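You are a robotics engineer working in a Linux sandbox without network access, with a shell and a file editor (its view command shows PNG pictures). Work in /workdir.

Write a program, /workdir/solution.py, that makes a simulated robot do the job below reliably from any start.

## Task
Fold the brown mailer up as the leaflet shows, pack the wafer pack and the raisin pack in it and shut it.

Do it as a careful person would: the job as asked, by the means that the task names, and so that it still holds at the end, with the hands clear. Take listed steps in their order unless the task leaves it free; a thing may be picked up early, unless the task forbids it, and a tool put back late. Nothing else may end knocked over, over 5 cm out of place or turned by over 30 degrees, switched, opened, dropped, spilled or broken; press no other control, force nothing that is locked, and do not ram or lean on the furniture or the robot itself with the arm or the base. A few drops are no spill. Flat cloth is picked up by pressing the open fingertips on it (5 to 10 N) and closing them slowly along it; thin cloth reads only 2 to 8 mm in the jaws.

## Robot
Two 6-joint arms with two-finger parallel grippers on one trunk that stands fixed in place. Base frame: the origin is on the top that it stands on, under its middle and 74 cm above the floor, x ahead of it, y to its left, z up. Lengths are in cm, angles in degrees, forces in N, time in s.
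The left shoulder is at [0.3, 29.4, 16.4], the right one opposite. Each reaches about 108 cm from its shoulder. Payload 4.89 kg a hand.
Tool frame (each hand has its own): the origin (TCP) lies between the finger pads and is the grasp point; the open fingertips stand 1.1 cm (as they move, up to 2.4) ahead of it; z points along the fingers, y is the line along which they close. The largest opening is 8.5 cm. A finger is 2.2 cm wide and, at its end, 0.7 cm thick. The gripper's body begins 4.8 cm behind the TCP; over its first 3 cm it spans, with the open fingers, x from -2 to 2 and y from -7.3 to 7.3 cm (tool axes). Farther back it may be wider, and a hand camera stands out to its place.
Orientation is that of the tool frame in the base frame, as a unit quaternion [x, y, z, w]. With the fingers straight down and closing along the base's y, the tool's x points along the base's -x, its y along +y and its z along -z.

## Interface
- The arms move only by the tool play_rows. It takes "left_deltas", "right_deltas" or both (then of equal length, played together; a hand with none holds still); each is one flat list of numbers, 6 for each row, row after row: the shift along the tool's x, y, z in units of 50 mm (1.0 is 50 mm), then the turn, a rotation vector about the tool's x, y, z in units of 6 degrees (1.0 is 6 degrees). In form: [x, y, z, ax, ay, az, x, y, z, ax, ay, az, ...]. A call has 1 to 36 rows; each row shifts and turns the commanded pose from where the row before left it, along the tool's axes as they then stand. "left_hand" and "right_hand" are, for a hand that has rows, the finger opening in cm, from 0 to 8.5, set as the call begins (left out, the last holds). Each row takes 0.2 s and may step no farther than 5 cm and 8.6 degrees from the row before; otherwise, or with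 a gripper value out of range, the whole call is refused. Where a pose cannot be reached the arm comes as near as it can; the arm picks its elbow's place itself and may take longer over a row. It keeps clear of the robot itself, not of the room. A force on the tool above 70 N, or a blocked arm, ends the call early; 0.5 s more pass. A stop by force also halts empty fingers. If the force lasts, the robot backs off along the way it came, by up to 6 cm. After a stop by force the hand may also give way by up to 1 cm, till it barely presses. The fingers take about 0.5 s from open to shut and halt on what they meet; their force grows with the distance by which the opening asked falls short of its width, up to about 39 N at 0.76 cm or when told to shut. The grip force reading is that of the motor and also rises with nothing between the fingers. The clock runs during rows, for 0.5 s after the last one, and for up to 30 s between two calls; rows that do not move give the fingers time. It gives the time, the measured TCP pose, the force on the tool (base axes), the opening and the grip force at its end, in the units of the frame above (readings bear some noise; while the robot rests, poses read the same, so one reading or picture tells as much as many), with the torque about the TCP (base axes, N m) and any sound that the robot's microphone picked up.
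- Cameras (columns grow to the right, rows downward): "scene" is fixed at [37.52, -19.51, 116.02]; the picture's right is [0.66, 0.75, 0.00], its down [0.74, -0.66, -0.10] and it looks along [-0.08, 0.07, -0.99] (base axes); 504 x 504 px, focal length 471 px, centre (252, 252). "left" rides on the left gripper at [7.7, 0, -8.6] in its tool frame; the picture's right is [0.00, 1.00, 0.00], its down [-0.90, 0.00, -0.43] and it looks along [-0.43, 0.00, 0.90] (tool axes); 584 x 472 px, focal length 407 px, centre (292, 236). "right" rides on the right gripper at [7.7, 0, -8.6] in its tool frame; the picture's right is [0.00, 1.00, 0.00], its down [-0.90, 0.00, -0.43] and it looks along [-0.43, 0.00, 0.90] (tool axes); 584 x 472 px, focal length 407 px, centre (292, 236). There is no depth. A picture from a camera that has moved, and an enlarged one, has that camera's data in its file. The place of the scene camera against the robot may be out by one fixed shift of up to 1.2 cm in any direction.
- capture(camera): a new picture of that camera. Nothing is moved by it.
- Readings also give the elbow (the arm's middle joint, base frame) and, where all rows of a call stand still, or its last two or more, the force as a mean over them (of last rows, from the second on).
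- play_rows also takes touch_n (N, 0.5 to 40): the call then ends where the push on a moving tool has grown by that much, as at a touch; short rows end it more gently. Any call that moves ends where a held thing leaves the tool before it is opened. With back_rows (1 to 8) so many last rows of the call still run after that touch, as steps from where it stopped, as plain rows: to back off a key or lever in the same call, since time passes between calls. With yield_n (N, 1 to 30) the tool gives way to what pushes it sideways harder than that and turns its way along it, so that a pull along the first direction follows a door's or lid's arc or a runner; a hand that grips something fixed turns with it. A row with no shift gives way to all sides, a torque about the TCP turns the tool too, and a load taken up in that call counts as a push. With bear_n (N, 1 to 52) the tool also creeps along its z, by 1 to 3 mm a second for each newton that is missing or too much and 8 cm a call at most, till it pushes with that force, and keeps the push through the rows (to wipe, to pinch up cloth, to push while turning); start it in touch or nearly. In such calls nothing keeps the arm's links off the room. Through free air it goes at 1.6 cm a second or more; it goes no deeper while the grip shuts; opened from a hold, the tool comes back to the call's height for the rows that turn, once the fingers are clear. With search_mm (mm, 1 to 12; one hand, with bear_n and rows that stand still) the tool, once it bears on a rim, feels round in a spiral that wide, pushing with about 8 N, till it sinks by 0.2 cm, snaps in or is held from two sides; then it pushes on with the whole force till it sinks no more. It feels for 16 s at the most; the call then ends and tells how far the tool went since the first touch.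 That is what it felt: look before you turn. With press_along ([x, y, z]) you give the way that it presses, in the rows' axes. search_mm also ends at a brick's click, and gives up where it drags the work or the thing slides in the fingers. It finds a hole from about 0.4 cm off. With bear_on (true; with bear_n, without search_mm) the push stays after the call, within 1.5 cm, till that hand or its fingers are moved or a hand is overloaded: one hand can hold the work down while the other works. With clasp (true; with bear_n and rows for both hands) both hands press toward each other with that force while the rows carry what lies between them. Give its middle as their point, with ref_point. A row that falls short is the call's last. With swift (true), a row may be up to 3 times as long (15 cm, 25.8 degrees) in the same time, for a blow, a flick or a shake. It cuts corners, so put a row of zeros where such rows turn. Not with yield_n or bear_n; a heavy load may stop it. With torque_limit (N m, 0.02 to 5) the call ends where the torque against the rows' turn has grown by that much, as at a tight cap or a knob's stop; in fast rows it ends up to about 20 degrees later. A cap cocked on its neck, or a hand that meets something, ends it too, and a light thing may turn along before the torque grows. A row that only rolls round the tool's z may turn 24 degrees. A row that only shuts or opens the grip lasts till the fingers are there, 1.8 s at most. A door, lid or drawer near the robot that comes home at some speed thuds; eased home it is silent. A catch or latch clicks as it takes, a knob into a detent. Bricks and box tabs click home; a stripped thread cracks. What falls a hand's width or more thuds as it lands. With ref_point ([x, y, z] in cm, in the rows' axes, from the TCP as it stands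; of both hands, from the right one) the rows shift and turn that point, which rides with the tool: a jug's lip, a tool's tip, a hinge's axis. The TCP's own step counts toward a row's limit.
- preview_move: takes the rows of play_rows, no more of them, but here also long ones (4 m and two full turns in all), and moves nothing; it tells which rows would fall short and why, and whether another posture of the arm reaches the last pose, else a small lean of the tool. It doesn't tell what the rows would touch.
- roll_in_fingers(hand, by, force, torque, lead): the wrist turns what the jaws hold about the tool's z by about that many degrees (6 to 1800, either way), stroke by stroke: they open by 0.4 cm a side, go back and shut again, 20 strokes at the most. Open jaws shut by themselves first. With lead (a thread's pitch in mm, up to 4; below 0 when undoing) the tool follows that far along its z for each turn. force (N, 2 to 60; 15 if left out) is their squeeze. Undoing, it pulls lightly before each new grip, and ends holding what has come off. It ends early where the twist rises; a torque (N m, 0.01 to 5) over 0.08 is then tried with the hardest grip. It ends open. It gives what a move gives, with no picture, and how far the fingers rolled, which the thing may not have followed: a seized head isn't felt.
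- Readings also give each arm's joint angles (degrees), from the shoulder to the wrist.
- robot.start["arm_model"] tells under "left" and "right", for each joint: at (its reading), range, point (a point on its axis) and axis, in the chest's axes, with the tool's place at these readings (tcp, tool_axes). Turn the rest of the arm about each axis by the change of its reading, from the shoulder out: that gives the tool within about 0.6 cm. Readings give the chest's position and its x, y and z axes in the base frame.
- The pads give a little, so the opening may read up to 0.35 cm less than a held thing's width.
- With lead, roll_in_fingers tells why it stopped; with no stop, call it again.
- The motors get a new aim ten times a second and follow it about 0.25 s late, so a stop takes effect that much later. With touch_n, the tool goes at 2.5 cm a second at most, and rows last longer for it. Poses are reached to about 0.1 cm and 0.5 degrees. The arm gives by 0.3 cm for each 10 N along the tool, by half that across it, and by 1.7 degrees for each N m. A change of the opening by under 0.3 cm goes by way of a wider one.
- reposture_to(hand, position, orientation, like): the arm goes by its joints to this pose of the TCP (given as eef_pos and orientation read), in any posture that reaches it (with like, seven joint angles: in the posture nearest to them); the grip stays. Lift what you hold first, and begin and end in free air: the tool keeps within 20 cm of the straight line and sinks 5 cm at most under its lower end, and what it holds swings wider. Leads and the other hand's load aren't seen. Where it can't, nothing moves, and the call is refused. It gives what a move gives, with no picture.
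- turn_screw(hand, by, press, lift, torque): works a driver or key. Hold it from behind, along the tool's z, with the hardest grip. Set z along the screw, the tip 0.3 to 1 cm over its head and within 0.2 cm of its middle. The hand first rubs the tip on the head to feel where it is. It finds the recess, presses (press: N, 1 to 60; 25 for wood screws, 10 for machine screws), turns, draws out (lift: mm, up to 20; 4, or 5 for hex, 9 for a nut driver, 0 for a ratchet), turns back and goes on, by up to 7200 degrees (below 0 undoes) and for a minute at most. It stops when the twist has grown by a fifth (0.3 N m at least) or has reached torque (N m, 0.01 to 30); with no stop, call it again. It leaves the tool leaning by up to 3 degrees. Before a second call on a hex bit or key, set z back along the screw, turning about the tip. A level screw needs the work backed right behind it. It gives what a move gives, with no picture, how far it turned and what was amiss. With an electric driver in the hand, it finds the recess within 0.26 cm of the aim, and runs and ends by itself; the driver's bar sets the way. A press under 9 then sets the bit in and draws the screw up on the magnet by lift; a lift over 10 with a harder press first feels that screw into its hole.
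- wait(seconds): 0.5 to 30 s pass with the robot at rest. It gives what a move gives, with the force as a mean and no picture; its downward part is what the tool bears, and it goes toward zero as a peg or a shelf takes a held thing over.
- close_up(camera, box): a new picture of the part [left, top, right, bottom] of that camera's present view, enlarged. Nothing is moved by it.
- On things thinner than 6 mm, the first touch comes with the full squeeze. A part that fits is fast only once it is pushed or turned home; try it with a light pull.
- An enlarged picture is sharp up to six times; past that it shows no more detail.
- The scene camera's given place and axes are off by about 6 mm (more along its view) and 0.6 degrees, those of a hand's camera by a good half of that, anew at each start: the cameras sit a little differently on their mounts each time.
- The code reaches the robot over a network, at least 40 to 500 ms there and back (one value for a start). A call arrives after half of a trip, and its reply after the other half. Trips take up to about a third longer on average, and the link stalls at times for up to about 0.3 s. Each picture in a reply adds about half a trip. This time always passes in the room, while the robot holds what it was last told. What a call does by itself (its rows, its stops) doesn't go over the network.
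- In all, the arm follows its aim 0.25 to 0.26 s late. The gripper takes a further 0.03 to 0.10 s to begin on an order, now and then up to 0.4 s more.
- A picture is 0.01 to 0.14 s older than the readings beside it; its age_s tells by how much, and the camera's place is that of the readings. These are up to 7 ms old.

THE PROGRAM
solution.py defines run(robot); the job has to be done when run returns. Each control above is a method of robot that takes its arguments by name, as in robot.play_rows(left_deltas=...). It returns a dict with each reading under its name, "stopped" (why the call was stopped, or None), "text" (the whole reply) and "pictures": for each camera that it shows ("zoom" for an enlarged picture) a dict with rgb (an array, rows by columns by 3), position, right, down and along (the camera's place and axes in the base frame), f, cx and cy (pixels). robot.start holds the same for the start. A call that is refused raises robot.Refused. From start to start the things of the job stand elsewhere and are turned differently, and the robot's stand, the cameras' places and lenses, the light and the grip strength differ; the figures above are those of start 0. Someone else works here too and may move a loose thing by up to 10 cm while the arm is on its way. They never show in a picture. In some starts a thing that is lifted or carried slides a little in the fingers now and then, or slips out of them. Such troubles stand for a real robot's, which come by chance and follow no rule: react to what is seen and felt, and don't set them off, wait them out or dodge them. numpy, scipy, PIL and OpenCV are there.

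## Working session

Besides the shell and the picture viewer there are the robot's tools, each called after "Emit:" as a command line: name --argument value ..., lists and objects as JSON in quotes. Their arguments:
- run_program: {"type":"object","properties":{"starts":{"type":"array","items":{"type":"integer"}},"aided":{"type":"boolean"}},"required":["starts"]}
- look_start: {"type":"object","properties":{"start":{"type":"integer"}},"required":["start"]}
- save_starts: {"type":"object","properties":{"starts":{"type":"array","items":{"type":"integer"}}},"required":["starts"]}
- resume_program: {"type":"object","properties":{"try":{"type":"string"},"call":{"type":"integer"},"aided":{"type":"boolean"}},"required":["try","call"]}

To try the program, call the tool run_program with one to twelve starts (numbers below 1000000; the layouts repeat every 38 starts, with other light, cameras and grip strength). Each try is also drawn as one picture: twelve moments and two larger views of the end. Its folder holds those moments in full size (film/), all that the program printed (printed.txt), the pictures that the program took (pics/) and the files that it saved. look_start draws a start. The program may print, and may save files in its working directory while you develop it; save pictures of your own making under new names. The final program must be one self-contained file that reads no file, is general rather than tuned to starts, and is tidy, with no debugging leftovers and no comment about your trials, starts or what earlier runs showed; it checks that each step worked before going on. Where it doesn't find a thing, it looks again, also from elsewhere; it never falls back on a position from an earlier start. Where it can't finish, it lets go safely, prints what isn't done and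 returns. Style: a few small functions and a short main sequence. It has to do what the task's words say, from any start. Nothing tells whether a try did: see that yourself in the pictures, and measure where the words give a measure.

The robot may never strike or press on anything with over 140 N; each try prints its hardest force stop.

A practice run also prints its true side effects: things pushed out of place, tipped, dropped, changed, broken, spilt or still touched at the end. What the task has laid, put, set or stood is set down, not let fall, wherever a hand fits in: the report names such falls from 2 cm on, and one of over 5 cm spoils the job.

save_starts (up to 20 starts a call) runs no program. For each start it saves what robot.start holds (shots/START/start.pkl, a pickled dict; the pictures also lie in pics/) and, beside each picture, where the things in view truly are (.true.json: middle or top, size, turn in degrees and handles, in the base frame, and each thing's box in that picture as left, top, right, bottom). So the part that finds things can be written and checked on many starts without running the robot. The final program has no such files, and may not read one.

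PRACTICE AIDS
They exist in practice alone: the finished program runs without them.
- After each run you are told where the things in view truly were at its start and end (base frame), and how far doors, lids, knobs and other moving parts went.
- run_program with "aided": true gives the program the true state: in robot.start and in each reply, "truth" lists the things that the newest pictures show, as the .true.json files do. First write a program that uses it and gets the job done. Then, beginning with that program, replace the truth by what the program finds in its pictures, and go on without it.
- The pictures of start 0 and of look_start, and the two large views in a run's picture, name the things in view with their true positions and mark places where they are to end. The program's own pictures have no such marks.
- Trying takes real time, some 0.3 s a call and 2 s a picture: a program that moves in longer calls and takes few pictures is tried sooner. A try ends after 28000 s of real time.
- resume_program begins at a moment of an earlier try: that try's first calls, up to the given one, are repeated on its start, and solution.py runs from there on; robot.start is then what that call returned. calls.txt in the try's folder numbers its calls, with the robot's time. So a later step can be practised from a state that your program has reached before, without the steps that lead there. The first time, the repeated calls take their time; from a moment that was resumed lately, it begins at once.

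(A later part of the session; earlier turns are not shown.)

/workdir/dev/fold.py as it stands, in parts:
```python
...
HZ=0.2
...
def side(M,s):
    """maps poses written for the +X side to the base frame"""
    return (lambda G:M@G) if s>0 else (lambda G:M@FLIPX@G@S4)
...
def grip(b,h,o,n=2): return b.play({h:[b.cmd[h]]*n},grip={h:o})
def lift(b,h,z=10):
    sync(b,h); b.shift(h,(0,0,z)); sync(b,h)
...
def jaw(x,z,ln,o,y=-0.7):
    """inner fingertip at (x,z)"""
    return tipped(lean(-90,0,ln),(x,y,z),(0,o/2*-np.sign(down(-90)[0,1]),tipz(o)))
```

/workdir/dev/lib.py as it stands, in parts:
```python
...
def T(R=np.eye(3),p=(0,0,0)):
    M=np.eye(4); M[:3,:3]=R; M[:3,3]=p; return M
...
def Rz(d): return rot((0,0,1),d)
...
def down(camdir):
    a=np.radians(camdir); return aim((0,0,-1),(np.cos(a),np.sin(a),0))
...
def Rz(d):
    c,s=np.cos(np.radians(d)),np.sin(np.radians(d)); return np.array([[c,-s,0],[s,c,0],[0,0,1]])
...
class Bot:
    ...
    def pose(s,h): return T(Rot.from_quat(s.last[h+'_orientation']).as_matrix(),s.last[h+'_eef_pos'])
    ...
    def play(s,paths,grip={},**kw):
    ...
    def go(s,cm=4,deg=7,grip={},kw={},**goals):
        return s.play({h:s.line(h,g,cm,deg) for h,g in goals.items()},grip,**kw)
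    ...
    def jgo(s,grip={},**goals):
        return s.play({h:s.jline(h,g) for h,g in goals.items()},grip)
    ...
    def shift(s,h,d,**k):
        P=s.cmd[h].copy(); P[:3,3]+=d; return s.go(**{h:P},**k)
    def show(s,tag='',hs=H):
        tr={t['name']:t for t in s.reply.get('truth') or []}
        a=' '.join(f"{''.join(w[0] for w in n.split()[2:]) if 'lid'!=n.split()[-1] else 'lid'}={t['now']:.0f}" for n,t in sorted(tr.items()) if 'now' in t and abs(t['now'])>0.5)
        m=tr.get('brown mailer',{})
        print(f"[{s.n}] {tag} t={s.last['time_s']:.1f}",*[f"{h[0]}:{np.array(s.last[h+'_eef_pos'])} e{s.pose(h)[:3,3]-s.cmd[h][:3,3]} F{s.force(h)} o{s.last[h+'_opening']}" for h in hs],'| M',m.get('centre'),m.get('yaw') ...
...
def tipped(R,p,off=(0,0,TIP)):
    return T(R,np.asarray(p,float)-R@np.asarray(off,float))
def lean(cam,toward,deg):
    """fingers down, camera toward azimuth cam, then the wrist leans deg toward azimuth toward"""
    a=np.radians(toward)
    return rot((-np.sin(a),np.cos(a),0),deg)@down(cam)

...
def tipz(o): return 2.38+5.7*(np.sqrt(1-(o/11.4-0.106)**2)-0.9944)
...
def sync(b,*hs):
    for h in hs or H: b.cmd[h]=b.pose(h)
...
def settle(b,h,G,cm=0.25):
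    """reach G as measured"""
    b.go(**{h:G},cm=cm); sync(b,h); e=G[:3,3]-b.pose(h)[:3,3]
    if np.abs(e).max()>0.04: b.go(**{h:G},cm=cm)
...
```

```bash
cd /workdir; cat >> dev/fold.py <<'EOF'
SG=np.sign(down(-90)[0,1])
def jawo(x,z,ln,o,y=-0.7):
    """outer fingertip (pad side) at (x,z)"""
    return tipped(lean(-90,0,ln),(x,y,z),(0,o/2*SG,tipz(o)))
def jawc(x,z,ln,o=0.3,y=-0.7):
    """middle between the fingertips at (x,z)"""
    return tipped(lean(-90,0,ln),(x,y,z),(0,0,tipz(o)))
def cs(a): return np.array([np.cos(np.radians(a)),np.sin(np.radians(a))])
EOF
cat > solution.py <<'EOF'
import sys; sys.path.insert(0,'/workdir/dev')
from fold import *
def run(robot):
    b=Bot(robot); M=T(Rz(90),(26.25,-6.75,0)); W=side(M,1); h='left'; o=3; b.show('start')
    F=lambda x,z:W(jawo(x,z,10,o,0))
    b.jgo(grip={h:o},left=F(23.4,10)); b.go(left=F(23.4,1.0)); sync(b,h); settle(b,h,F(23.4,0.2),0.15); b.show('down',[h])
    r=b.go(left=F(21.4,0.2),cm=0.15,kw=dict(touch_n=4))
    e=(np.linalg.inv(M)@(b.pose(h)[:3,3]-F(0,0)[:3,3]+M[:3,3]).tolist().__add__([1]))[0]; print('edge',e,r['stopped']); b.show('touch',[h])
    H=np.array([e-6.17,HZ])
    arc=lambda a,r=5.5:F(*(H+r*cs(a)-0.05*cs(a+90)))
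    b.go(left=arc(0),cm=0.2); b.show('pressed',[h])
    for aa in ((2,5,8,11,14,17),(20,26,32,38),(44,50,56)):
        b.play({h:[arc(a) for a in aa]}); b.show('arc',[h])
    G=lambda al,th,oo=0.3:W(jawc(*(H-(6.98,0)+6.98*cs(al)+3.4*cs(th)),90-th,oo,0))
    b.go(left=arc(68,4.5),cm=0.8); b.show('slide',[h])
    b.go(left=G(0,80),cm=0.8); b.show('centred',[h]); grip(b,h,0,3); b.show('pinched',[h])
    for al in (10,25,45,65,85):
        b.go(left=G(al,80+al*25/85),cm=0.7); b.show(f'al {al}',[h])
    grip(b,h,5,3); b.show('open',[h]); b.shift(h,(0,2,7)); b.show('off')
    robot.capture(camera='left')
EOF
```

```text
(no output)
```

Emit:
resume_program --try "runs/038_start1" --call 59 --aided true

```text
start 1: the program ran to its end; ended at 129 s after 20 calls; force stops 0; side effects: mailer is still touched; picture: runs/040_start1/film.png
truly, at the start (base frame, cm): brown mailer middle [21.0, 3.2, 0.2], turned 86.0 degrees; wafer pack middle [19.1, -32.2, 0.9], turned 162.0 degrees; brown mailer inside top [20.6, 3.2, 0.3], turned 86.0 degrees; raisin pack middle [12.1, 28.7, 0.9], turned 75.0 degrees; brown mailer left front ear middle [28.7, -9.0, 0.2], turned to -0.0 degrees (shut 90.0, open 0.0)
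truly, at the end (base frame, cm): brown mailer middle [26.3, -6.7, 0.2], turned 90.0 degrees; wafer pack middle [19.1, -32.2, 0.9], turned 162.0 degrees; brown mailer inside top [25.9, -6.7, 0.3], turned 90.0 degrees; raisin pack middle [12.1, 28.7, 0.9], turned 75.0 degrees; brown mailer left outer wall middle [26.3, -19.2, 0.2], turned to 0.3 degrees (shut 90.0, open 0.0); brown mailer left front ear middle [33.2, -18.2, 2.9], turned to -7.3 degrees (shut 90.0, open 0.0); brown mailer left wall top middle [26.3, -22.7, 0.2], turned to -0.0 degrees (shut 90.0, open 0.0); brown mailer front wall middle [32.9, -6.7, 3.1], turned to 71.2 degrees (shut 90.0, open 0.0); brown mailer back wall middle [17.4, -6.7, 0.2], turned to 0.0 degrees (shut 90.0, open 0.0); brown mailer left inner wall middle [26.3, -26.1, 0.2], turned to -0.0 degrees (shut 90.0, open 0.0); brown mailer right front ear middle [30.5, 2.6, 3.8], turned to 81.7 degrees (shut 90.0, open 0.0); brown mailer left lid wing middle [8.8, -17.3, 0.2], turned to 0.3 degrees (shut 90.0, open 0.0); brown mailer lid middle [8.8, -6.7, 0.2], turned to -0.0 degrees (shut 90.0, open 0.0); brown mailer right outer wall middle [26.3, 5.8, 0.2], turned to -0.0 degrees (shut 90.0, open 0.0); brown mailer right wall top middle [26.2, 9.3, 0.2], turned to -0.0 degrees (shut 90.0, open 0.0); brown mailer right back ear middle [17.6, 4.8, 0.2], turned to 0.1 degrees (shut 90.0, open 0.0)
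truly, parts that move: brown mailer left front ear turns from 90 (shut) to 0 (open) degrees: -0 at the start, -7.4 to -0 on the way, -7.3 at the end; brown mailer back wall turns from 90 (shut) to 0 (open) degrees: -0 at the start, -0 to -0 on the way, 0 at the end; brown mailer left back ear turns from 90 (shut) to 0 (open) degrees: 0.2 at the start, 0.2 to 0.2 on the way, 0.2 at the end; brown mailer lid turns from 90 (shut) to 0 (open) degrees: 0.1 at the start, 0 to 0.1 on the way, -0 at the end; brown mailer front wall turns from 90 (shut) to 0 (open) degrees: 78.4 at the start, 71.2 to 90 on the way, 71.2 at the end; brown mailer left outer wall turns from 90 (shut) to 0 (open) degrees: 0 at the start, 0 to 0.3 on the way, 0.3 at the end; brown mailer right front ear turns from 90 (shut) to 0 (open) degrees: -7.4 at the start, -7.4 to 158.9 on the way, 81.7 at the end; brown mailer left lid wing turns from 90 (shut) to 0 (open) degrees: 0.3 at the start, 0.3 to 0.3 on the way, 0.3 at the end
0.4] o0.0 r:[ 26.22 -14.28   2.63] e[0. 0. 0.] F[-4.6 -4.8 39.8] o0.0 | M [26.2, -6.7, 0.2] 90.0 0 fw=71 lfe=-7 rfe=82
[4] down t=108.1 l:[26.18 15.55  2.78] e[-0.07 -0.03  0.01] F[-0.3  0.4 -0.7] o3.0 | M [26.2, -6.7, 0.2] 90.0 0 fw=71 lfe=-7 rfe=82
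edge 22.280685810509297 stopped in row 9 (left hand): the force on the tool changed by as much as was asked; the commanded pose now lies on the row's line, as far along as the tool got
[5] touch t=110.5 l:[26.21 14.46  2.87] e[0. 0. 0.] F[-0.1  0.9  2.9] o3.0 | M [26.2, -6.7, 0.2] 90.0 0 fw=71 lfe=-7 rfe=82
[6] pressed t=112.0 l:[26.17 13.9   2.89] e[-0.08  0.11  0.17] F[-0.4  6.3  9.2] o3.07 | M [26.2, -6.7, 0.2] 90.0 0 fw=71 lfe=-7 rfe=82
[7] arc t=113.8 l:[26.17 13.62  4.22] e[-0.08  0.06 -0.11] F[ 0.5 -0.3 -0.2] o3.02 | M [26.2, -6.7, 0.2] 90.0 0 fw=71 lfe=-7 rfe=82
[8] arc t=115.1 l:[26.17 12.68  6.04] e[-0.08  0.03 -0.07] F[-0.7 -0.2  0.4] o3.02 | M [26.2, -6.7, 0.2] 90.0 0 fw=71 lfe=-7 rfe=82
[9] arc t=116.3 l:[26.26 11.54  7.26] e[ 0.01  0.13 -0.04] F[ 0.1  0.4 -0.1] o3.02 | M [26.3, -6.7, 0.2] 90.0 0 fw=71 lfe=-7 rfe=82
[10] slide t=117.3 l:[26.2  10.05  6.88] e[-0.05  0.03 -0.04] F[-0.3 -0.7  0.4] o3.02 | M [26.3, -6.7, 0.2] 90.0 0 fw=71 lfe=-7 rfe=82
[11] centred t=118.3 l:[26.24 10.44  5.83] e[-0.01  0.07 -0.08] F[ 0.1 -0.6  0.3] o3.02 | M [26.3, -6.7, 0.2] 90.0 0 fw=71 lfe=-7 rfe=82
[12] pinched t=119.7 l:[26.24 10.44  5.84] e[-0.01  0.07 -0.07] F[-0.8  0.6  1. ] o0.0 | M [26.3, -6.7, 0.2] 90.0 0 fw=71 lfe=-7 rfe=82
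[13] al 10 t=120.7 l:[26.19  9.99  7.08] e[-0.06  0.02 -0.08] F[ 0.   0.  -0.3] o0.0 | M [26.3, -6.7, 0.2] 90.0 0 fw=71 lfe=-7 rfe=82
[14] al 25 t=121.9 l:[26.25  8.98  8.81] e[ 0.    0.01 -0.13] F[0.  0.3 0.8] o0.0 | M [26.3, -6.7, 0.2] 90.0 0 fw=71 lfe=-7 rfe=82
[15] al 45 t=123.5 l:[26.18  7.06 10.88] e[-0.07  0.07 -0.04] F[ 0.2  0.  -0.5] o0.0 | M [26.3, -6.7, 0.2] 90.0 0 fw=71 lfe=-7 rfe=82
[16] al 65 t=125.1 l:[26.36  4.54 12.18] e[ 0.11  0.13 -0.07] F[ 0.5 -0.3 -0.6] o0.0 | M [26.3, -6.7, 0.2] 90.0 0 fw=71 lfe=-7 rfe=82
[17] al 85 t=126.7 l:[26.37  1.56 12.72] e[ 0.12  0.07 -0.03] F[-0.2 -0.7  0.2] o0.0 | M [26.3, -6.7, 0.2] 90.0 0 fw=71 lfe=-7 rfe=82
[18] open t=128.3 l:[26.36  1.57 12.73] e[ 0.11  0.08 -0.02] F[-0.3 -0.2  0. ] o4.95 | M [26.3, -6.7, 0.2] 90.0 0 fw=71 lfe=-7 rfe=82
[19] off t=129.3 l:[26.2   3.84 19.51] e[-0.05  0.35 -0.24] F[-0.7  0.3 -1.3] o4.95 r:[ 26.26 -14.25   2.63] e[0.04 0.03 0.  ] F[-3.3 -3.6 39.6] o0.0 | M [26.3, -6.7, 0.2] 90.0 0 fw=71 lfe=-7 rfe=82
```

```bash
cd /workdir; cat > solution.py <<'EOF'
import sys; sys.path.insert(0,'/workdir/dev')
from fold import *
def run(robot):
    b=Bot(robot); M=T(Rz(90),(26.25,-6.75,0)); W=side(M,1); h='left'; o=5; b.show('start')
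    F=lambda x,z:W(jawo(x,z,5,o,0))
    b.jgo(grip={h:o},left=F(23.4,10)); b.go(left=F(23.4,1.0)); sync(b,h); settle(b,h,F(23.4,0.06),0.15); b.show('down',[h])
    r=b.go(left=F(21.4,0.06),cm=0.15,kw=dict(touch_n=4))
    e=(M[:3,:3].T@(b.pose(h)[:3,3]-F(0,0)[:3,3]))[0]; print('edge',e,r['stopped']); b.show('touch',[h])
    H=np.array([e-6.17,HZ])
    arc=lambda a,r=5.6:F(*(H+r*cs(a)+0.16*cs(a-90)))
    b.go(left=arc(0),cm=0.2); b.show('pressed',[h])
    for aa in ((2,5,8,11,14,17),(20,26,32,38),(44,50,56)):
        b.play({h:[arc(a) for a in aa]}); b.show('arc',[h])
    G=lambda al,th,oo=0.3:W(jawc(*(H-(6.98,0)+6.98*cs(al)+3.4*cs(th)),90-th,oo,0))
    b.go(left=arc(68,4.5),cm=0.8); b.show('slide',[h])
    b.go(left=G(0,80),cm=0.8); b.show('centred',[h]); grip(b,h,0,3); b.show('pinched',[h])
    for al in (10,25,45,65,85):
        b.go(left=G(al,80+al*25/85),cm=0.7); b.show(f'al {al}',[h])
    grip(b,h,5,3); b.show('open',[h]); b.shift(h,(0,2,7)); b.show('off')
    robot.capture(camera='left')
EOF
```

```text
(no output)
```

Emit:
resume_program --try "runs/038_start1" --call 59 --aided true

```text
start 1: the program ran to its end; ended at 120 s after 12 calls; force stops 1, the hardest at 70 N; side effects: mailer is still touched; picture: runs/041_start1/film.png
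truly, at the start (base frame, cm): brown mailer middle [21.0, 3.2, 0.2], turned 86.0 degrees; wafer pack middle [19.1, -32.2, 0.9], turned 162.0 degrees; brown mailer inside top [20.6, 3.2, 0.3], turned 86.0 degrees; raisin pack middle [12.1, 28.7, 0.9], turned 75.0 degrees; brown mailer left front ear middle [28.7, -9.0, 0.2], turned to -0.0 degrees (shut 90.0, open 0.0)
truly, at the end (base frame, cm): brown mailer middle [26.0, -9.7, 0.2], turned 89.0 degrees; brown mailer inside top [25.6, -9.7, 0.3], turned 89.0 degrees; brown mailer right inner wall middle [26.3, 9.2, 1.8], turned to 31.0 degrees (shut 90.0, open 0.0); brown mailer front wall middle [32.6, -9.9, 3.1], turned to 71.2 degrees (shut 90.0, open 0.0); brown mailer right wall top middle [26.3, 6.2, 0.2], turned to -0.6 degrees (shut 90.0, open 0.0); brown mailer left outer wall middle [25.8, -22.2, 0.2], turned to 0.3 degrees (shut 90.0, open 0.0); brown mailer left front ear middle [32.7, -21.3, 2.9], turned to -7.3 degrees (shut 90.0, open 0.0); brown mailer back wall middle [17.2, -9.6, 0.2], turned to 0.2 degrees (shut 90.0, open 0.0); brown mailer right outer wall middle [26.2, 2.8, 0.2], turned to 0.3 degrees (shut 90.0, open 0.0); brown mailer left back ear middle [17.1, -21.1, 0.2], turned to 1.3 degrees (shut 90.0, open 0.0); brown mailer left wall top middle [25.7, -25.7, 0.2], turned to 0.0 degrees (shut 90.0, open 0.0); brown mailer right front ear middle [30.4, -0.4, 3.8], turned to 80.9 degrees (shut 90.0, open 0.0); brown mailer right back ear middle [17.5, 1.9, 0.2], turned to 0.8 degrees (shut 90.0, open 0.0); brown mailer left inner wall middle [25.6, -29.1, 0.2], turned to 0.0 degrees (shut 90.0, open 0.0); brown mailer lid middle [8.5, -9.4, 0.2], turned to -0.2 degrees (shut 90.0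, open 0.0); brown mailer left lid wing middle [8.3, -19.9, 0.2], turned to 0.2 degrees (shut 90.0, open 0.0)
truly, parts that move: brown mailer left front ear turns from 90 (shut) to 0 (open) degrees: -0 at the start, -7.4 to -0 on the way, -7.3 at the end; brown mailer left outer wall turns from 90 (shut) to 0 (open) degrees: 0.3 at the start, 0.3 to 0.3 on the way, 0.3 at the end; brown mailer left wall top turns from 90 (shut) to 0 (open) degrees: -0 at the start, -0 to -0 on the way, 0 at the end; brown mailer right front ear turns from 90 (shut) to 0 (open) degrees: 81.8 at the start, 80.9 to 81.8 on the way, 80.9 at the end; brown mailer left back ear turns from 90 (shut) to 0 (open) degrees: 0.2 at the start, 0.2 to 1.3 on the way, 1.3 at the end; brown mailer front wall turns from 90 (shut) to 0 (open) degrees: 71.2 at the start, 71.2 to 71.2 on the way, 71.2 at the end; brown mailer back wall turns from 90 (shut) to 0 (open) degrees: 0 at the start, 0 to 0.2 on the way, 0.2 at the end; brown mailer left inner wall turns from 90 (shut) to 0 (open) degrees: -0 at the start, -0 to -0 on the way, 0 at the end
[0] start t=103.2 l:[27.9   4.19 12.56] e[0. 0. 0.] F[-0.8 -0.6  0.4] o0.0 r:[ 26.22 -14.28   2.63] e[0. 0. 0.] F[-4.6 -4.8 39.8] o0.0 | M [26.2, -6.7, 0.2] 90.0 0 fw=71 lfe=-7 rfe=82
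[4] down t=108.3 l:[26.2  14.35  2.35] e[-0.05  0.01 -0.01] F[-0.3  0.4 -0.7] o5.04 | M [26.2, -6.7, 0.2] 90.0 0 fw=71 lfe=-7 rfe=82
edge 22.448556574003437 stopped in row 9 (left hand): the force on the tool changed by as much as was asked; the commanded pose now lies on the row's line, as far along as the tool got
[5] touch t=110.7 l:[26.26 13.39  2.34] e[0. 0. 0.] F[0.2 0.2 0.6] o5.04 | M [26.2, -6.7, 0.2] 90.0 0 fw=71 lfe=-7 rfe=82
[6] pressed t=111.9 l:[26.2  13.16  2.29] e[-0.05  0.34 -0.05] F[ 0.8 13.8  1.1] o5.19 | M [26.2, -6.7, 0.2] 90.0 0 fw=71 lfe=-7 rfe=82
[7] arc t=113.7 l:[26.23 12.95  3.95] e[-0.02  0.33 -0.03] F[-0.9 10.   1.9] o5.18 | M [26.2, -6.7, 0.2] 90.0 0 fw=71 lfe=-7 rfe=82 riw=8 rwt=7
[8] arc t=115.0 l:[26.22 12.01  5.94] e[-0.03  0.28  0.12] F[-0.8 10.6  6.3] o5.21 | M [26.2, -6.8, 0.2] 90.0 0 fw=71 lfe=-7 rfe=82 riw=21 rwt=14
[9] arc t=116.2 l:[26.24 10.78  7.25] e[-0.01  0.3   0.2 ] F[-2.6  8.   6.5] o5.15 | M [26.3, -6.8, 0.2] 90.0 0 fw=71 lfe=-7 rfe=82 riw=42 rwt=11
[10] slide t=117.8 l:[26.23  9.4   7.69] e[-0.02  0.35  1.08] F[-5.8 16.6 32.3] o5.39 | M [26.3, -6.8, 0.2] 90.0 0 fw=71 lfe=-7 rfe=82 riw=67 rwt=-1
[11] centred t=118.9 l:[26.23 11.24  6.7 ] e[-0.02  0.71  0.79] F[-2.7 28.  25.6] o5.47 | M [26.3, -6.8, 0.2] 90.0 0 fw=71 lfe=-7 rfe=82 riw=48 rwt=-2
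   ! stopped in row 1 (right hand): the force on the tool passed its limit at 70 N (the readings are from after the stop); the commanded pose is now the measured one
[12] FAIL t=120.1 l:[26.37 11.39  6.53] e[0.12 0.86 0.62] F[-0.5  1.  -0.3] o0.03 r:[ 26.23 -14.28   2.68] e[0.01 0.   0.05] F[-6.6 -4.  22.7] o0.0 | M [26.0, -9.7, 0.2] 89.0 0 fw=71 lbe=1 lfe=-7 rbe=1 rfe=81 riw=31 rwt=-1
```

```bash
cd /workdir; cat > solution.py <<'EOF'
import sys; sys.path.insert(0,'/workdir/dev')
from fold import *
def run(robot):
    b=Bot(robot); M=T(Rz(90),(26.25,-6.75,0)); W=side(M,1); h='left'; o=5; b.show('start')
    F=lambda x,z,ln=5:W(jawo(x,z,ln,o,0))
    b.jgo(grip={h:o},left=F(23.4,10)); b.go(left=F(23.4,1.0)); sync(b,h); settle(b,h,F(23.4,0.06),0.15); b.show('down',[h])
    r=b.go(left=F(21.4,0.06),cm=0.15,kw=dict(touch_n=4))
    e=(M[:3,:3].T@(b.pose(h)[:3,3]-F(0,0)[:3,3]))[0]; print('edge',e); b.show('touch',[h])
    H=np.array([e-6.17,HZ]); O=H-(6.98,0)
    arc=lambda a,r=5.65:F(*(H+r*cs(a)+0.16*cs(a-90)))
    b.go(left=arc(0),cm=0.2); b.show('pressed',[h])
    b.play({h:[arc(a) for a in (2,5,8,11,14,17,20,26,32,38,44,50,56,62,68)]}); b.show('arc',[h])
    def K(al,th,lap=2.2):
        top=O+6.98*cs(al)+0.15*cs(th-90)
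        return F(*(top+6.17*cs(th)-lap*cs(max(th,85))))
    b.go(left=[arc(66,7),arc(45,7.5),arc(20,7.3),K(0,25)],cm=1.5); b.show('again',[h])
    for al,th in ((0,37),(0,50),(4,65),(15,85),(32,102),(50,120),(70,140),(90,160)):
        b.go(left=K(al,th),cm=0.7); b.show(f'{al} {th}',[h])
    b.go(left=[F(9,13),F(14,14.5),F(21,14)],cm=2); b.show('off')
    robot.capture(camera='left')
EOF
```

```text
(no output)
```

Emit:
resume_program --try "runs/038_start1" --call 59 --aided true

```text
start 1: the program ran to its end; ended at 132 s after 18 calls; force stops 0; side effects: mailer is still touched; picture: runs/042_start1/film.png
truly, at the start (base frame, cm): brown mailer middle [21.0, 3.2, 0.2], turned 86.0 degrees; wafer pack middle [19.1, -32.2, 0.9], turned 162.0 degrees; brown mailer inside top [20.6, 3.2, 0.3], turned 86.0 degrees; raisin pack middle [12.1, 28.7, 0.9], turned 75.0 degrees; brown mailer left front ear middle [28.7, -9.0, 0.2], turned to -0.0 degrees (shut 90.0, open 0.0)
truly, at the end (base frame, cm): brown mailer middle [26.3, -6.7, 0.2], turned 90.0 degrees; wafer pack middle [19.1, -32.2, 0.9], turned 162.0 degrees; brown mailer inside top [25.9, -6.7, 0.3], turned 90.0 degrees; raisin pack middle [12.1, 28.7, 0.9], turned 75.0 degrees; brown mailer left outer wall middle [26.3, -19.2, 0.2], turned to 0.3 degrees (shut 90.0, open 0.0); brown mailer left front ear middle [33.2, -18.2, 2.9], turned to -7.3 degrees (shut 90.0, open 0.0); brown mailer left wall top middle [26.3, -22.7, 0.2], turned to -0.0 degrees (shut 90.0, open 0.0); brown mailer right inner wall middle [26.2, 8.7, 7.7], turned to 31.8 degrees (shut 90.0, open 0.0); brown mailer front wall middle [32.9, -6.7, 3.1], turned to 71.2 degrees (shut 90.0, open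 0.0); brown mailer back wall middle [17.5, -6.8, 0.2], turned to 0.0 degrees (shut 90.0, open 0.0); brown mailer left inner wall middle [26.3, -26.1, 0.2], turned to -0.0 degrees (shut 90.0, open 0.0); brown mailer right wall top middle [26.2, 7.6, 4.5], turned to 1.1 degrees (shut 90.0, open 0.0); brown mailer right outer wall middle [26.3, 5.0, 2.2], turned to 41.2 degrees (shut 90.0, open 0.0); brown mailer right front ear middle [30.5, 2.6, 3.8], turned to 81.7 degrees (shut 90.0, open 0.0); brown mailer left lid wing middle [8.8, -17.3, 0.2], turned to 0.3 degrees (shut 90.0, open 0.0); brown mailer lid middle [8.8, -6.8, 0.2], turned to -0.0 degrees (shut 90.0, open 0.0)
truly, parts that move: brown mailer left front ear turns from 90 (shut) to 0 (open) degrees: -0 at the start, -7.4 to -0 on the way, -7.3 at the end; brown mailer left outer wall turns from 90 (shut) to 0 (open) degrees: 0.3 at the start, 0.3 to 0.3 on the way, 0.3 at the end; brown mailer left wall top turns from 90 (shut) to 0 (open) degrees: -0 at the start, -0 to -0 on the way, -0 at the end; brown mailer right front ear turns from 90 (shut) to 0 (open) degrees: 81.8 at the start, 81.7 to 89 on the way, 81.7 at the end; brown mailer left back ear turns from 90 (shut) to 0 (open) degrees: 0.2 at the start, 0.2 to 0.2 on the way, 0.2 at the end; brown mailer front wall turns from 90 (shut) to 0 (open) degrees: 71.2 at the start, 71.2 to 71.2 on the way, 71.2 at the end; brown mailer back wall turns from 90 (shut) to 0 (open) degrees: 0 at the start, 0 to 0 on the way, 0 at the end; brown mailer left inner wall turns from 90 (shut) to 0 (open) degrees: -0 at the start, -0 to -0 on the way, -0 at the end
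[0] start t=103.2 l:[27.9   4.19 12.56] e[0. 0. 0.] F[-0.8 -0.6  0.4] o0.0 r:[ 26.22 -14.28   2.63] e[0. 0. 0.] F[-4.6 -4.8 39.8] o0.0 | M [26.2, -6.7, 0.2] 90.0 0 fw=71 lfe=-7 rfe=82
[4] down t=108.4 l:[26.13 14.37  2.37] e[-0.12  0.03  0.01] F[0.3 0.  1. ] o5.04 | M [26.2, -6.7, 0.2] 90.0 0 fw=71 lfe=-7 rfe=82
edge 22.378556574003436
[5] touch t=110.9 l:[26.22 13.32  2.35] e[0. 0. 0.] F[0.  0.8 0.3] o5.04 | M [26.2, -6.7, 0.2] 90.0 0 fw=71 lfe=-7 rfe=82
[6] pressed t=112.1 l:[26.15 13.18  2.29] e[-0.1   0.38 -0.05] F[ 1.7 13.8  0.2] o5.18 | M [26.2, -6.7, 0.2] 90.0 0 fw=71 lfe=-7 rfe=82
[7] arc t=115.7 l:[26.21  9.61  7.9 ] e[-0.04  0.2   0.22] F[-3.9  6.9  9.7] o5.18 | M [26.2, -6.8, 0.2] 90.0 0 fw=71 lfe=-7 rfe=82 riw=60 rwt=6
[8] again t=117.9 l:[26.24 12.61  2.86] e[-0.01 -0.    0.08] F[ 0.3 -0.4 -0.7] o5.06 | M [26.2, -6.8, 0.2] 90.0 0 fw=71 lfe=-7 rfe=82 riw=26
[9] 0 37 t=118.9 l:[26.24 12.04  3.94] e[-0.01  0.06  0.04] F[-0.7  0.6  0. ] o5.06 | M [26.3, -6.8, 0.2] 90.0 0 fw=71 lfe=-7 rfe=82 riw=33 row=1 rwt=3
[10] 0 50 t=119.9 l:[26.21 11.06  4.97] e[-0.04  0.02  0.03] F[0.  0.6 0.5] o5.06 | M [26.3, -6.8, 0.2] 90.0 0 fw=71 lfe=-7 rfe=82 riw=43 rwt=6
[11] 4 65 t=121.1 l:[26.21  9.75  6.34] e[-0.04  0.07  0.02] F[0.6 0.8 0.2] o5.06 | M [26.3, -6.7, 0.2] 90.0 0 fw=71 lfe=-7 rfe=82 riw=51 row=4 rwt=9
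[12] 15 85 t=122.7 l:[26.15  7.41  8.18] e[-0.1   0.   -0.07] F[ 1.6  1.8 -0.4] o5.06 | M [26.3, -6.7, 0.2] 90.0 0 fw=71 lfe=-7 rfe=82 riw=58 row=15 rwt=12
[13] 32 102 t=124.1 l:[26.17  5.44  9.98] e[-0.08  0.03 -0.13] F[-0.9  1.9  0.2] o5.06 | M [26.3, -6.7, 0.2] 90.0 0 fw=71 lfe=-7 rfe=82 riw=59 row=31 rwt=12
[14] 50 120 t=125.7 l:[26.23  2.86 11.35] e[-0.02  0.06 -0.01] F[-0.2  0.8  0.6] o5.06 | M [26.3, -6.7, 0.2] 90.0 0 fw=71 lfe=-7 rfe=82 riw=58 row=49 rwt=11
[15] 70 140 t=127.3 l:[26.2  -0.37 11.7 ] e[-0.05  0.02 -0.02] F[-0.5  0.6  1.2] o5.06 | M [26.3, -6.7, 0.2] 90.0 0 fw=71 lfe=-7 rfe=82 riw=59 row=69 rwt=11
[16] 90 160 t=128.8 l:[26.25 -3.5  10.97] e[ 0.    0.01 -0.01] F[-0.7  0.4  1.8] o5.06 | M [26.3, -6.7, 0.2] 90.0 0 fw=71 lfe=-7 rfe=89 riw=59 row=89 rwt=11
[17] off t=131.5 l:[26.21 12.01 16.46] e[-0.04  0.07  0.16] F[-0.2  0.1  0.1] o5.06 r:[ 26.29 -14.27   2.62] e[ 0.07  0.01 -0.01] F[-2.5 -4.4 37.7] o0.0 | M [26.3, -6.7, 0.2] 90.0 0 fw=71 lfe=-7 rfe=82 riw=32 row=41 rwt=1
```

```bash
cd /workdir; tail -4 runs/042_start1/calls.txt; cat > solution.py <<'EOF'
import sys; sys.path.insert(0,'/workdir/dev')
from fold import *
def run(robot):
    b=Bot(robot); M=T(Rz(90),(26.25,-6.75,0)); W=side(M,1); h='left'; o=4.3; b.show('start')
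    b.go(left=[W(jaw(19.5,13,10,o,0)),W(jaw(19.3,8.3,10,o,0))],grip={h:o})
    for k in ((15.2,8.6,10),(10.1,9.8,15),(6.7,8.45,22),(5.9,7.2,25),(5.6,5.45,15),(6.45,4.05,5)):
        b.go(left=W(jaw(*k,o,0)),cm=0.8); b.show(str(k),[h])
    b.go(left=W(jaw(9-o/2,3.0,0,o,0)),cm=0.5); b.show('centred',[h])
    for oo in (3,2,1.3,0):
        grip(b,h,oo,2); b.show(f'o {oo}',[h])
    robot.capture(camera='left')
    grip(b,h,2,2); b.show('open',[h])
EOF
```

```text
74 127.3 s play_rows
75 128.8 s play_rows
76 131.5 s play_rows
77 131.5 s capture
```

Emit:
resume_program --try "runs/042_start1" --call 76 --aided true

```text
start 1: the program ran to its end; ended at 153 s after 14 calls; force stops 0; side effects: mailer is still touched; mailer right side is still touched; mailer right inner is still touched; picture: runs/043_start1/film.png
truly, at the start (base frame, cm): brown mailer middle [21.0, 3.2, 0.2], turned 86.0 degrees; wafer pack middle [19.1, -32.2, 0.9], turned 162.0 degrees; brown mailer inside top [20.6, 3.2, 0.3], turned 86.0 degrees; raisin pack middle [12.1, 28.7, 0.9], turned 75.0 degrees; brown mailer left front ear middle [28.7, -9.0, 0.2], turned to -0.0 degrees (shut 90.0, open 0.0)
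truly, at the end (base frame, cm): brown mailer middle [26.3, -6.6, 0.2], turned 90.0 degrees; wafer pack middle [19.1, -32.2, 0.9], turned 162.0 degrees; brown mailer inside top [25.9, -6.6, 0.3], turned 90.0 degrees; raisin pack middle [12.1, 28.7, 0.9], turned 75.0 degrees; brown mailer right wall top middle [26.3, 2.6, 6.8], turned to 29.9 degrees (shut 90.0, open 0.0); brown mailer right inner wall middle [26.3, 0.5, 4.6], turned to 111.8 degrees (shut 90.0, open 0.0); brown mailer right outer wall middle [26.3, 2.7, 3.3], turned to 89.4 degrees (shut 90.0, open 0.0); brown mailer right front ear middle [30.5, 2.4, 3.8], turned to 89.3 degrees (shut 90.0, open 0.0); brown mailer left outer wall middle [26.4, -19.1, 0.2], turned to 1.0 degrees (shut 90.0, open 0.0); brown mailer left front ear middle [33.2, -18.1, 2.9], turned to -7.3 degrees (shut 90.0, open 0.0); brown mailer left wall top middle [26.4, -22.6, 0.3], turned to -0.0 degrees (shut 90.0, open 0.0); brown mailer front wall middle [32.9, -6.6, 3.1], turned to 72.3 degrees (shut 90.0, open 0.0); brown mailer right back ear middle [17.6, 4.8, 0.2], turned to 0.1 degrees (shut 90.0, open 0.0); brown mailer back wall middle [17.5, -6.7, 0.2], turned to 0.0 degrees (shut 90.0, open 0.0); brown mailer left inner wall middle [26.4, -26.1, 0.3], turned to -0.0 degrees (shut 90.0, open 0.0); brown mailer left lid wing middle [8.9, -17.2, 0.2], turned to 0.5 degrees (shut 90.0, open 0.0)
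truly, parts that move: brown mailer left front ear turns from 90 (shut) to 0 (open) degrees: -0 at the start, -7.4 to -0 on the way, -7.3 at the end; brown mailer left outer wall turns from 90 (shut) to 0 (open) degrees: 0.3 at the start, 0.3 to 1 on the way, 1 at the end; brown mailer left wall top turns from 90 (shut) to 0 (open) degrees: -0 at the start, -0 to -0 on the way, -0 at the end; brown mailer right front ear turns from 90 (shut) to 0 (open) degrees: 81.8 at the start, 81.7 to 121.7 on the way, 89.3 at the end; brown mailer left back ear turns from 90 (shut) to 0 (open) degrees: 0.2 at the start, 0.2 to 0.2 on the way, 0.2 at the end; brown mailer front wall turns from 90 (shut) to 0 (open) degrees: 71.2 at the start, 70.3 to 73.3 on the way, 72.3 at the end; brown mailer back wall turns from 90 (shut) to 0 (open) degrees: 0 at the start, 0 to 0 on the way, 0 at the end; brown mailer left inner wall turns from 90 (shut) to 0 (open) degrees: -0 at the start, -0 to -0 on the way, -0 at the end
[0] start t=131.5 l:[26.25 12.   16.46] e[0. 0. 0.] F[-0.8 -0.5  0.3] o5.04 r:[ 26.28 -14.27   2.63] e[0. 0. 0.] F[-3.4 -4.4 38.5] o0.0 | M [26.3, -6.7, 0.2] 90.0 0 fw=71 lfe=-7 rfe=82 riw=32 row=41 rwt=1
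[2] (15.2, 8.6, 10) t=134.4 l:[26.14 10.94 10.13] e[-0.11 -0.01 -0.26] F[0.1 1.1 0.2] o4.32 | M [26.3, -6.7, 0.2] 90.0 0 fw=71 lfe=-7 rfe=82 riw=33 row=52 rwt=2
[3] (10.1, 9.8, 15) t=136.4 l:[26.13  5.94 11.25] e[-0.12 -0.06 -0.12] F[-0.2  0.6 -0.7] o4.32 | M [26.3, -6.7, 0.2] 90.0 0 fw=71 lfe=-7 rfe=85 riw=37 row=78 rwt=3
[4] (6.7, 8.45, 22) t=138.0 l:[26.22  2.8   9.58] e[-0.03  0.03 -0.1 ] F[-1.   0.8  1. ] o4.36 | M [26.3, -6.7, 0.2] 90.0 0 fw=71 lfe=-7 rfe=102 riw=50 row=94 rwt=8
[5] (5.9, 7.2, 25) t=139.0 l:[26.25  2.09  8.22] e[ 0.    0.06 -0.06] F[0.7 1.  2.2] o4.36 | M [26.3, -6.7, 0.2] 90.0 0 fw=71 lfe=-7 rfe=111 riw=69 row=97 rwt=14
[6] (5.6, 5.45, 15) t=140.0 l:[26.19  1.46  7.22] e[-0.06 -0.04  0.2 ] F[ 1.3  1.3 10.7] o4.44 | M [26.3, -6.7, 0.2] 90.0 0 fw=70 lfe=-7 rfe=121 riw=93 row=99 rwt=14
[7] (6.45, 4.05, 5) t=141.5 l:[26.21  1.39  7.47] e[-0.04 -0.64  1.42] F[ -4.6 -10.8  38.5] o4.58 | M [26.3, -6.7, 0.2] 90.0 0 fw=71 lfe=-7 rfe=121 riw=91 row=99 rwt=17
[8] centred t=142.5 l:[26.22  1.3   7.48] e[-0.03 -0.95  2.28] F[-10.6 -14.7  60.7] o4.71 | M [26.3, -6.7, 0.1] 90.0 0 fw=72 lfe=-7 rfe=122 riw=84 row=99 rwt=25
[9] o 3 t=148.3 l:[26.26  1.16  7.55] e[ 0.01 -1.09  2.35] F[ -9.9 -17.8  61. ] o3.44 | M [26.3, -6.7, 0.1] 90.0 0 fw=73 lfe=-7 rfe=114 riw=98 row=97 rwt=19
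[10] o 2 t=149.5 l:[26.28  1.72  7.08] e[ 0.03 -0.53  1.88] F[-6.1 -3.5 51.6] o2.43 | M [26.3, -6.7, 0.1] 90.0 0 fw=72 lfe=-7 rfe=90 riw=117 row=90 rwt=24
[11] o 1.3 t=150.7 l:[26.28  1.71  6.95] e[ 0.03 -0.54  1.75] F[-5.5 -4.9 47. ] o2.33 | M [26.3, -6.6, 0.1] 90.0 0 fw=72 lfe=-7 rfe=89 riw=116 row=90 rwt=28
[12] o 0 t=151.7 l:[26.28  1.72  6.91] e[ 0.03 -0.53  1.71] F[-4.5 -5.2 46.1] o2.34 | M [26.3, -6.6, 0.1] 90.0 0 fw=72 lfe=-7 rfe=89 riw=115 row=90 rwt=30
[13] open t=153.3 l:[26.28  1.72  7.01] e[ 0.03 -0.53  1.81] F[-0.5 -0.9  3.5] o2.42 | M [26.3, -6.6, 0.2] 90.0 0 fw=72 lfe=-7 low=1 rfe=89 riw=112 row=89 rwt=30
```

```bash
cd /workdir; ls runs/043_start1/pics runs/043_start1/film
```

```text
runs/043_start1/film:
00_102s.png
01_107s.png
02_107s.png
03_116s.png
04_123s.png
05_123s.png
06_131s.png
07_131s.png
08_139s.png
09_148s.png
10_148s.png
11_153s.png

runs/043_start1/pics:
116_left.json
116_left.png
```

View /workdir/runs/043_start1/film.png

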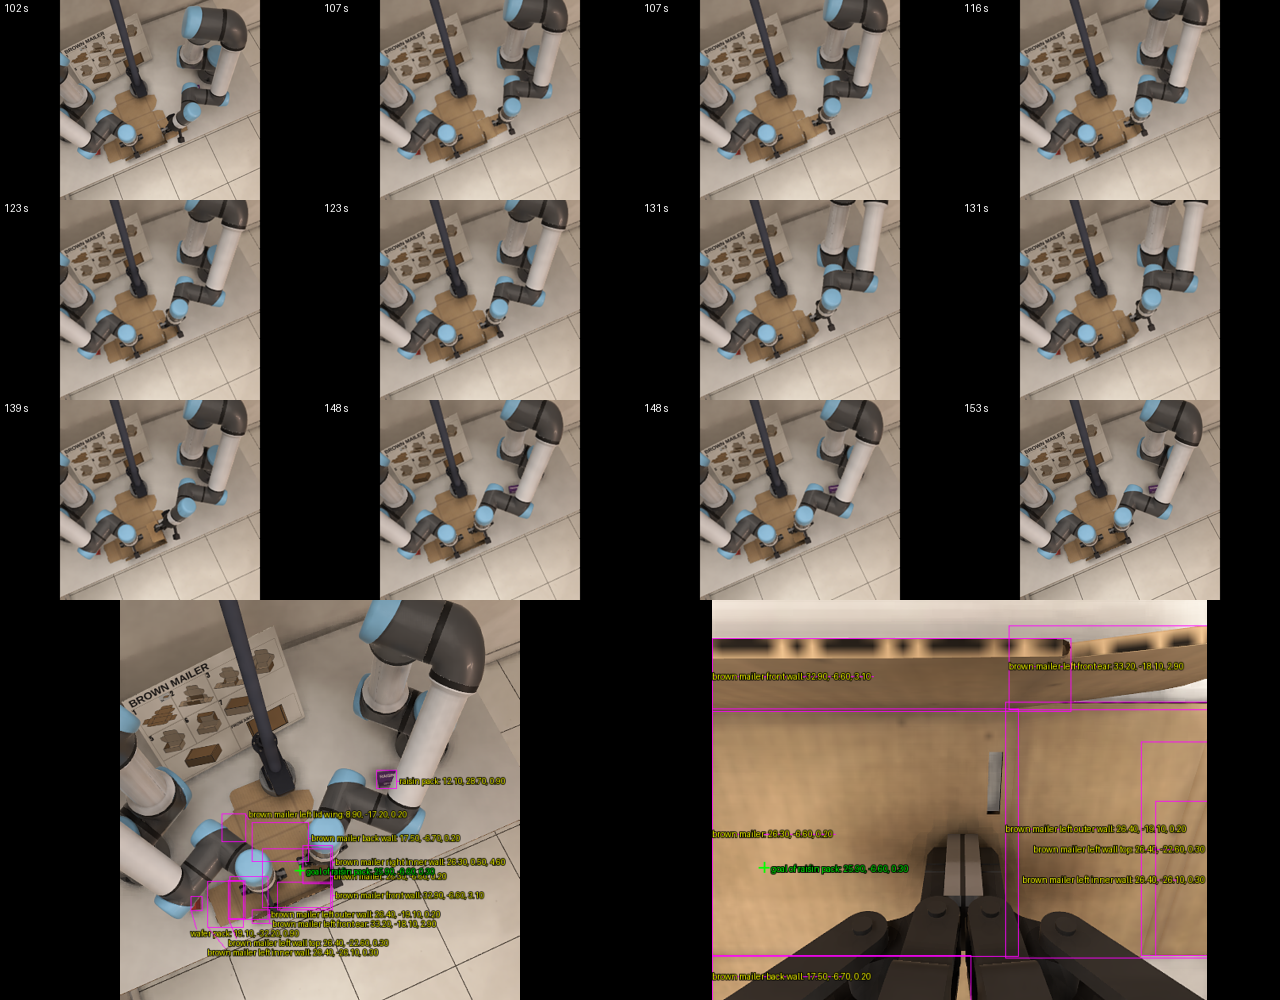

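View /workdir/runs/043_start1/pics/116_left.png

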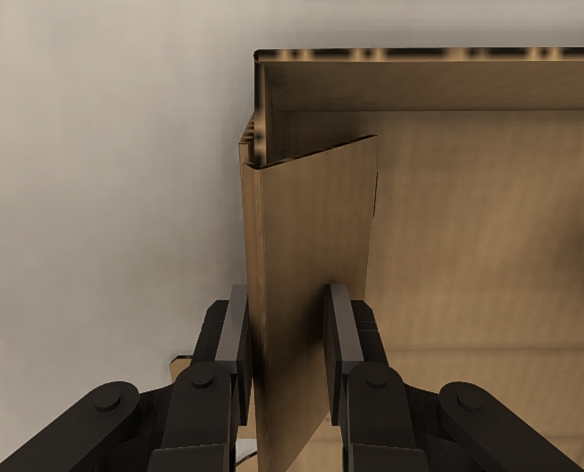

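```bash
cd /workdir; cat > solution.py <<'EOF'
import sys; sys.path.insert(0,'/workdir/dev')
from fold import *
def run(robot):
    b=Bot(robot); M=T(Rz(90),(26.25,-6.75,0)); W=side(M,1); h='left'; o=4.3; b.show('start')
    lift(b,'right',10)
    G=lambda z:M@tipped(down(180),(-6.5,-5.65,z))
    b.jgo(right=G(10),grip={'right':6}); b.go(right=G(3)); grip(b,'right',3,2); grip(b,'right',0,3); b.show('pinched front')
    b.go(left=[W(jaw(19.5,13,10,o,0)),W(jaw(19.3,8.3,10,o,0))],grip={h:o})
    for k in ((15.2,8.6,10),(10.6,9.8,15),(7.7,8.6,22),(6.9,7.3,25),(6.6,5.8,15),(7.0,4.7,5)):
        b.go(left=W(jaw(*k,o,0)),cm=0.8); b.show(str(k),[h])
    for oo,z in ((3.2,4.2),(2.2,3.9),(1.4,3.7),(0,3.6)):
        b.go(left=W(jawc(9.05,z,0,oo,0)),cm=0.3,grip={h:oo}); b.show(f'o {oo}',[h])
    robot.capture(camera='left')
    grip(b,h,2,2); b.show('open',[h])
EOF
```

```text
(no output)
```

Emit:
resume_program --try "runs/042_start1" --call 76 --aided true

```text
start 1: the program ran to its end; ended at 156 s after 18 calls; force stops 0; side effects: mailer front is still touched; mailer right inner is still touched; picture: runs/044_start1/film.png
truly, at the start (base frame, cm): brown mailer middle [21.0, 3.2, 0.2], turned 86.0 degrees; wafer pack middle [19.1, -32.2, 0.9], turned 162.0 degrees; brown mailer inside top [20.6, 3.2, 0.3], turned 86.0 degrees; raisin pack middle [12.1, 28.7, 0.9], turned 75.0 degrees; brown mailer left front ear middle [28.7, -9.0, 0.2], turned to -0.0 degrees (shut 90.0, open 0.0)
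truly, at the end (base frame, cm): brown mailer middle [26.4, -6.7, 0.2], turned 90.0 degrees; wafer pack middle [19.1, -32.2, 0.9], turned 162.0 degrees; brown mailer inside top [26.0, -6.7, 0.3], turned 90.0 degrees; raisin pack middle [12.1, 28.7, 0.9], turned 75.0 degrees; brown mailer right wall top middle [26.4, 2.3, 6.7], turned to 39.9 degrees (shut 90.0, open 0.0); brown mailer right inner wall middle [26.4, 1.4, 4.0], turned to 125.2 degrees (shut 90.0, open 0.0); brown mailer right outer wall middle [26.4, 2.6, 3.3], turned to 90.1 degrees (shut 90.0, open 0.0); brown mailer right front ear middle [29.6, 2.2, 3.2], turned to 89.6 degrees (shut 90.0, open 0.0); brown mailer left front ear middle [32.3, -18.2, 3.2], turned to -7.3 degrees (shut 90.0, open 0.0); brown mailer front wall middle [32.1, -6.8, 3.3], turned to 89.7 degrees (shut 90.0, open 0.0); brown mailer left outer wall middle [26.3, -19.2, 0.2], turned to 0.3 degrees (shut 90.0, open 0.0); brown mailer right back ear middle [17.8, 4.8, 0.2], turned to 0.1 degrees (shut 90.0, open 0.0); brown mailer left wall top middle [26.3, -22.7, 0.2], turned to -0.0 degrees (shut 90.0, open 0.0); brown mailer back wall middle [17.6, -6.7, 0.2], turned to -0.0 degrees (shut 90.0, open 0.0); brown mailer left inner wall middle [26.3, -26.2, 0.2], turned to -0.0 degrees (shut 90.0, open 0.0); brown mailer right lid wing middle [9.0, 3.9, 0.2], turned to 0.2 degrees (shut 90.0, open 0.0)
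truly, parts that move: brown mailer left front ear turns from 90 (shut) to 0 (open) degrees: -0 at the start, -7.3 to -0 on the way, -7.3 at the end; brown mailer left outer wall turns from 90 (shut) to 0 (open) degrees: 0.3 at the start, 0.1 to 0.3 on the way, 0.3 at the end; brown mailer left wall top turns from 90 (shut) to 0 (open) degrees: -0 at the start, -0 to -0 on the way, -0 at the end; brown mailer right inner wall turns from 90 (shut) to 0 (open) degrees: 31.8 at the start, 31.8 to 139.5 on the way, 125.2 at the end; brown mailer left back ear turns from 90 (shut) to 0 (open) degrees: 0.2 at the start, 0.2 to 0.3 on the way, 0.3 at the end; brown mailer front wall turns from 90 (shut) to 0 (open) degrees: 71.2 at the start, 71.2 to 89.7 on the way, 89.7 at the end; brown mailer back wall turns from 90 (shut) to 0 (open) degrees: 0 at the start, 0 to 0 on the way, -0 at the end; brown mailer left inner wall turns from 90 (shut) to 0 (open) degrees: -0 at the start, -0 to -0 on the way, -0 at the end
[0] start t=131.5 l:[26.25 12.   16.46] e[0. 0. 0.] F[-0.8 -0.5  0.3] o5.04 r:[ 26.28 -14.27   2.63] e[0. 0. 0.] F[-3.4 -4.4 38.5] o0.0 | M [26.3, -6.7, 0.2] 90.0 0 fw=71 lfe=-7 rfe=82 riw=32 row=41 rwt=1
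[5] pinched front t=139.2 l:[26.24 11.95 16.49] e[-0.01 -0.05  0.03] F[-0.3  0.1 -0.5] o5.04 r:[ 32.06 -13.31   5.28] e[ 0.16 -0.06 -0.1 ] F[0.7 0.5 0.2] o0.25 | M [26.4, -6.8, 0.2] 90.0 0 fw=90 lfe=-7 rfe=85 riw=32 row=39 rwt=1
[7] (15.2, 8.6, 10) t=142.2 l:[26.24 10.91 10.32] e[-0.01 -0.04 -0.07] F[ 0.5  0.8 -0.4] o4.32 | M [26.4, -6.8, 0.2] 90.0 0 fw=90 lfe=-7 rfe=86 riw=33 row=51 rwt=2
[8] (10.6, 9.8, 15) t=144.0 l:[26.19  6.39 11.47] e[-0.06 -0.11  0.1 ] F[0.6 0.5 1. ] o4.32 | M [26.4, -6.8, 0.2] 90.0 0 fw=90 lfe=-7 rfe=88 riw=36 row=75 rwt=3
[9] (7.7, 8.6, 22) t=145.4 l:[26.23  3.88  9.88] e[-0.02  0.11  0.05] F[-0.1  0.1  0.8] o4.32 | M [26.4, -6.8, 0.2] 90.0 0 fw=90 lfe=-7 rfe=89 riw=52 row=86 rwt=8
[10] (6.9, 7.3, 25) t=146.6 l:[26.2   3.15  8.57] e[-0.05  0.12  0.19] F[ 1.3 -0.4  3.1] o4.36 | M [26.4, -6.8, 0.2] 90.0 0 fw=90 lfe=-7 rfe=89 riw=72 row=88 rwt=12
[11] (6.6, 5.8, 15) t=147.6 l:[26.24  2.54  7.55] e[-0.01  0.04  0.18] F[-1.7  0.4  2.5] o4.36 | M [26.4, -6.8, 0.2] 90.0 0 fw=90 lfe=-7 rfe=90 riw=103 row=90 rwt=12
[12] (7.0, 4.7, 5) t=148.6 l:[26.19  2.56  6.86] e[-0.06 -0.02  0.16] F[ 0.7 -1.1  2.4] o4.36 | M [26.4, -6.8, 0.2] 90.0 0 fw=90 lfe=-7 rfe=89 riw=125 row=87 rwt=10
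[13] o 3.2 t=149.6 l:[26.18  2.3   6.59] e[-0.07 -0.    0.07] F[ 1.  -5.3  1.2] o3.24 | M [26.3, -6.6, 0.2] 90.0 0 fw=90 lfe=-7 rfe=90 riw=139 row=90 rwt=8
[14] o 2.2 t=150.9 l:[26.21  2.2   6.42] e[-0.04 -0.1   0.13] F[ 1.  -6.7  3.7] o2.33 | M [26.4, -6.6, 0.2] 90.0 0 fw=90 lfe=-7 rfe=90 riw=140 row=90 rwt=15
[15] o 1.4 t=152.2 l:[26.23  2.08  6.28] e[-0.02 -0.22  0.17] F[ 2.6 -8.2  2.5] o1.71 | M [26.4, -6.5, 0.2] 89.0 0 fw=90 lfe=-7 rfe=90 riw=136 row=90 rwt=24
[16] o 0 t=153.5 l:[26.2   2.2   6.17] e[-0.05 -0.1   0.19] F[ 1.9 -3.6  5.1] o1.17 | M [26.4, -6.6, 0.2] 90.0 0 fw=90 lfe=-7 rfe=90 riw=131 row=91 rwt=40
[17] open t=155.7 l:[26.2   2.18  6.13] e[-0.05 -0.12  0.15] F[ 0.1 -2.2  0.5] o2.05 | M [26.4, -6.7, 0.2] 90.0 0 fw=90 lfe=-7 rfe=90 riw=125 row=90 rwt=40
```

```bash
cd /workdir; tail -8 runs/044_start1/calls.txt; cat > solution.py <<'EOF'
import sys; sys.path.insert(0,'/workdir/dev')
from fold import *
def run(robot):
    b=Bot(robot); M=T(Rz(90),(26.35,-6.7,0)); W=side(M,1); h='left'; b.show('start')
    for oo,z in ((2,2.8),(2,1.8),(2,1.0),(0,1.0),(0,0.7)):
        b.go(left=W(jawc(9.05,z,0,max(oo,1),0)),cm=0.3,grip={h:oo}); b.show(f'o {oo} {z}',[h])
    robot.capture(camera='left')
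    grip(b,h,2,2); b.show('open',[h])
EOF
```

```text
87 147.6 s play_rows
88 148.6 s play_rows
89 149.6 s play_rows
90 150.9 s play_rows
91 152.2 s play_rows
92 153.5 s play_rows
93 153.6 s capture
94 155.7 s play_rows
```

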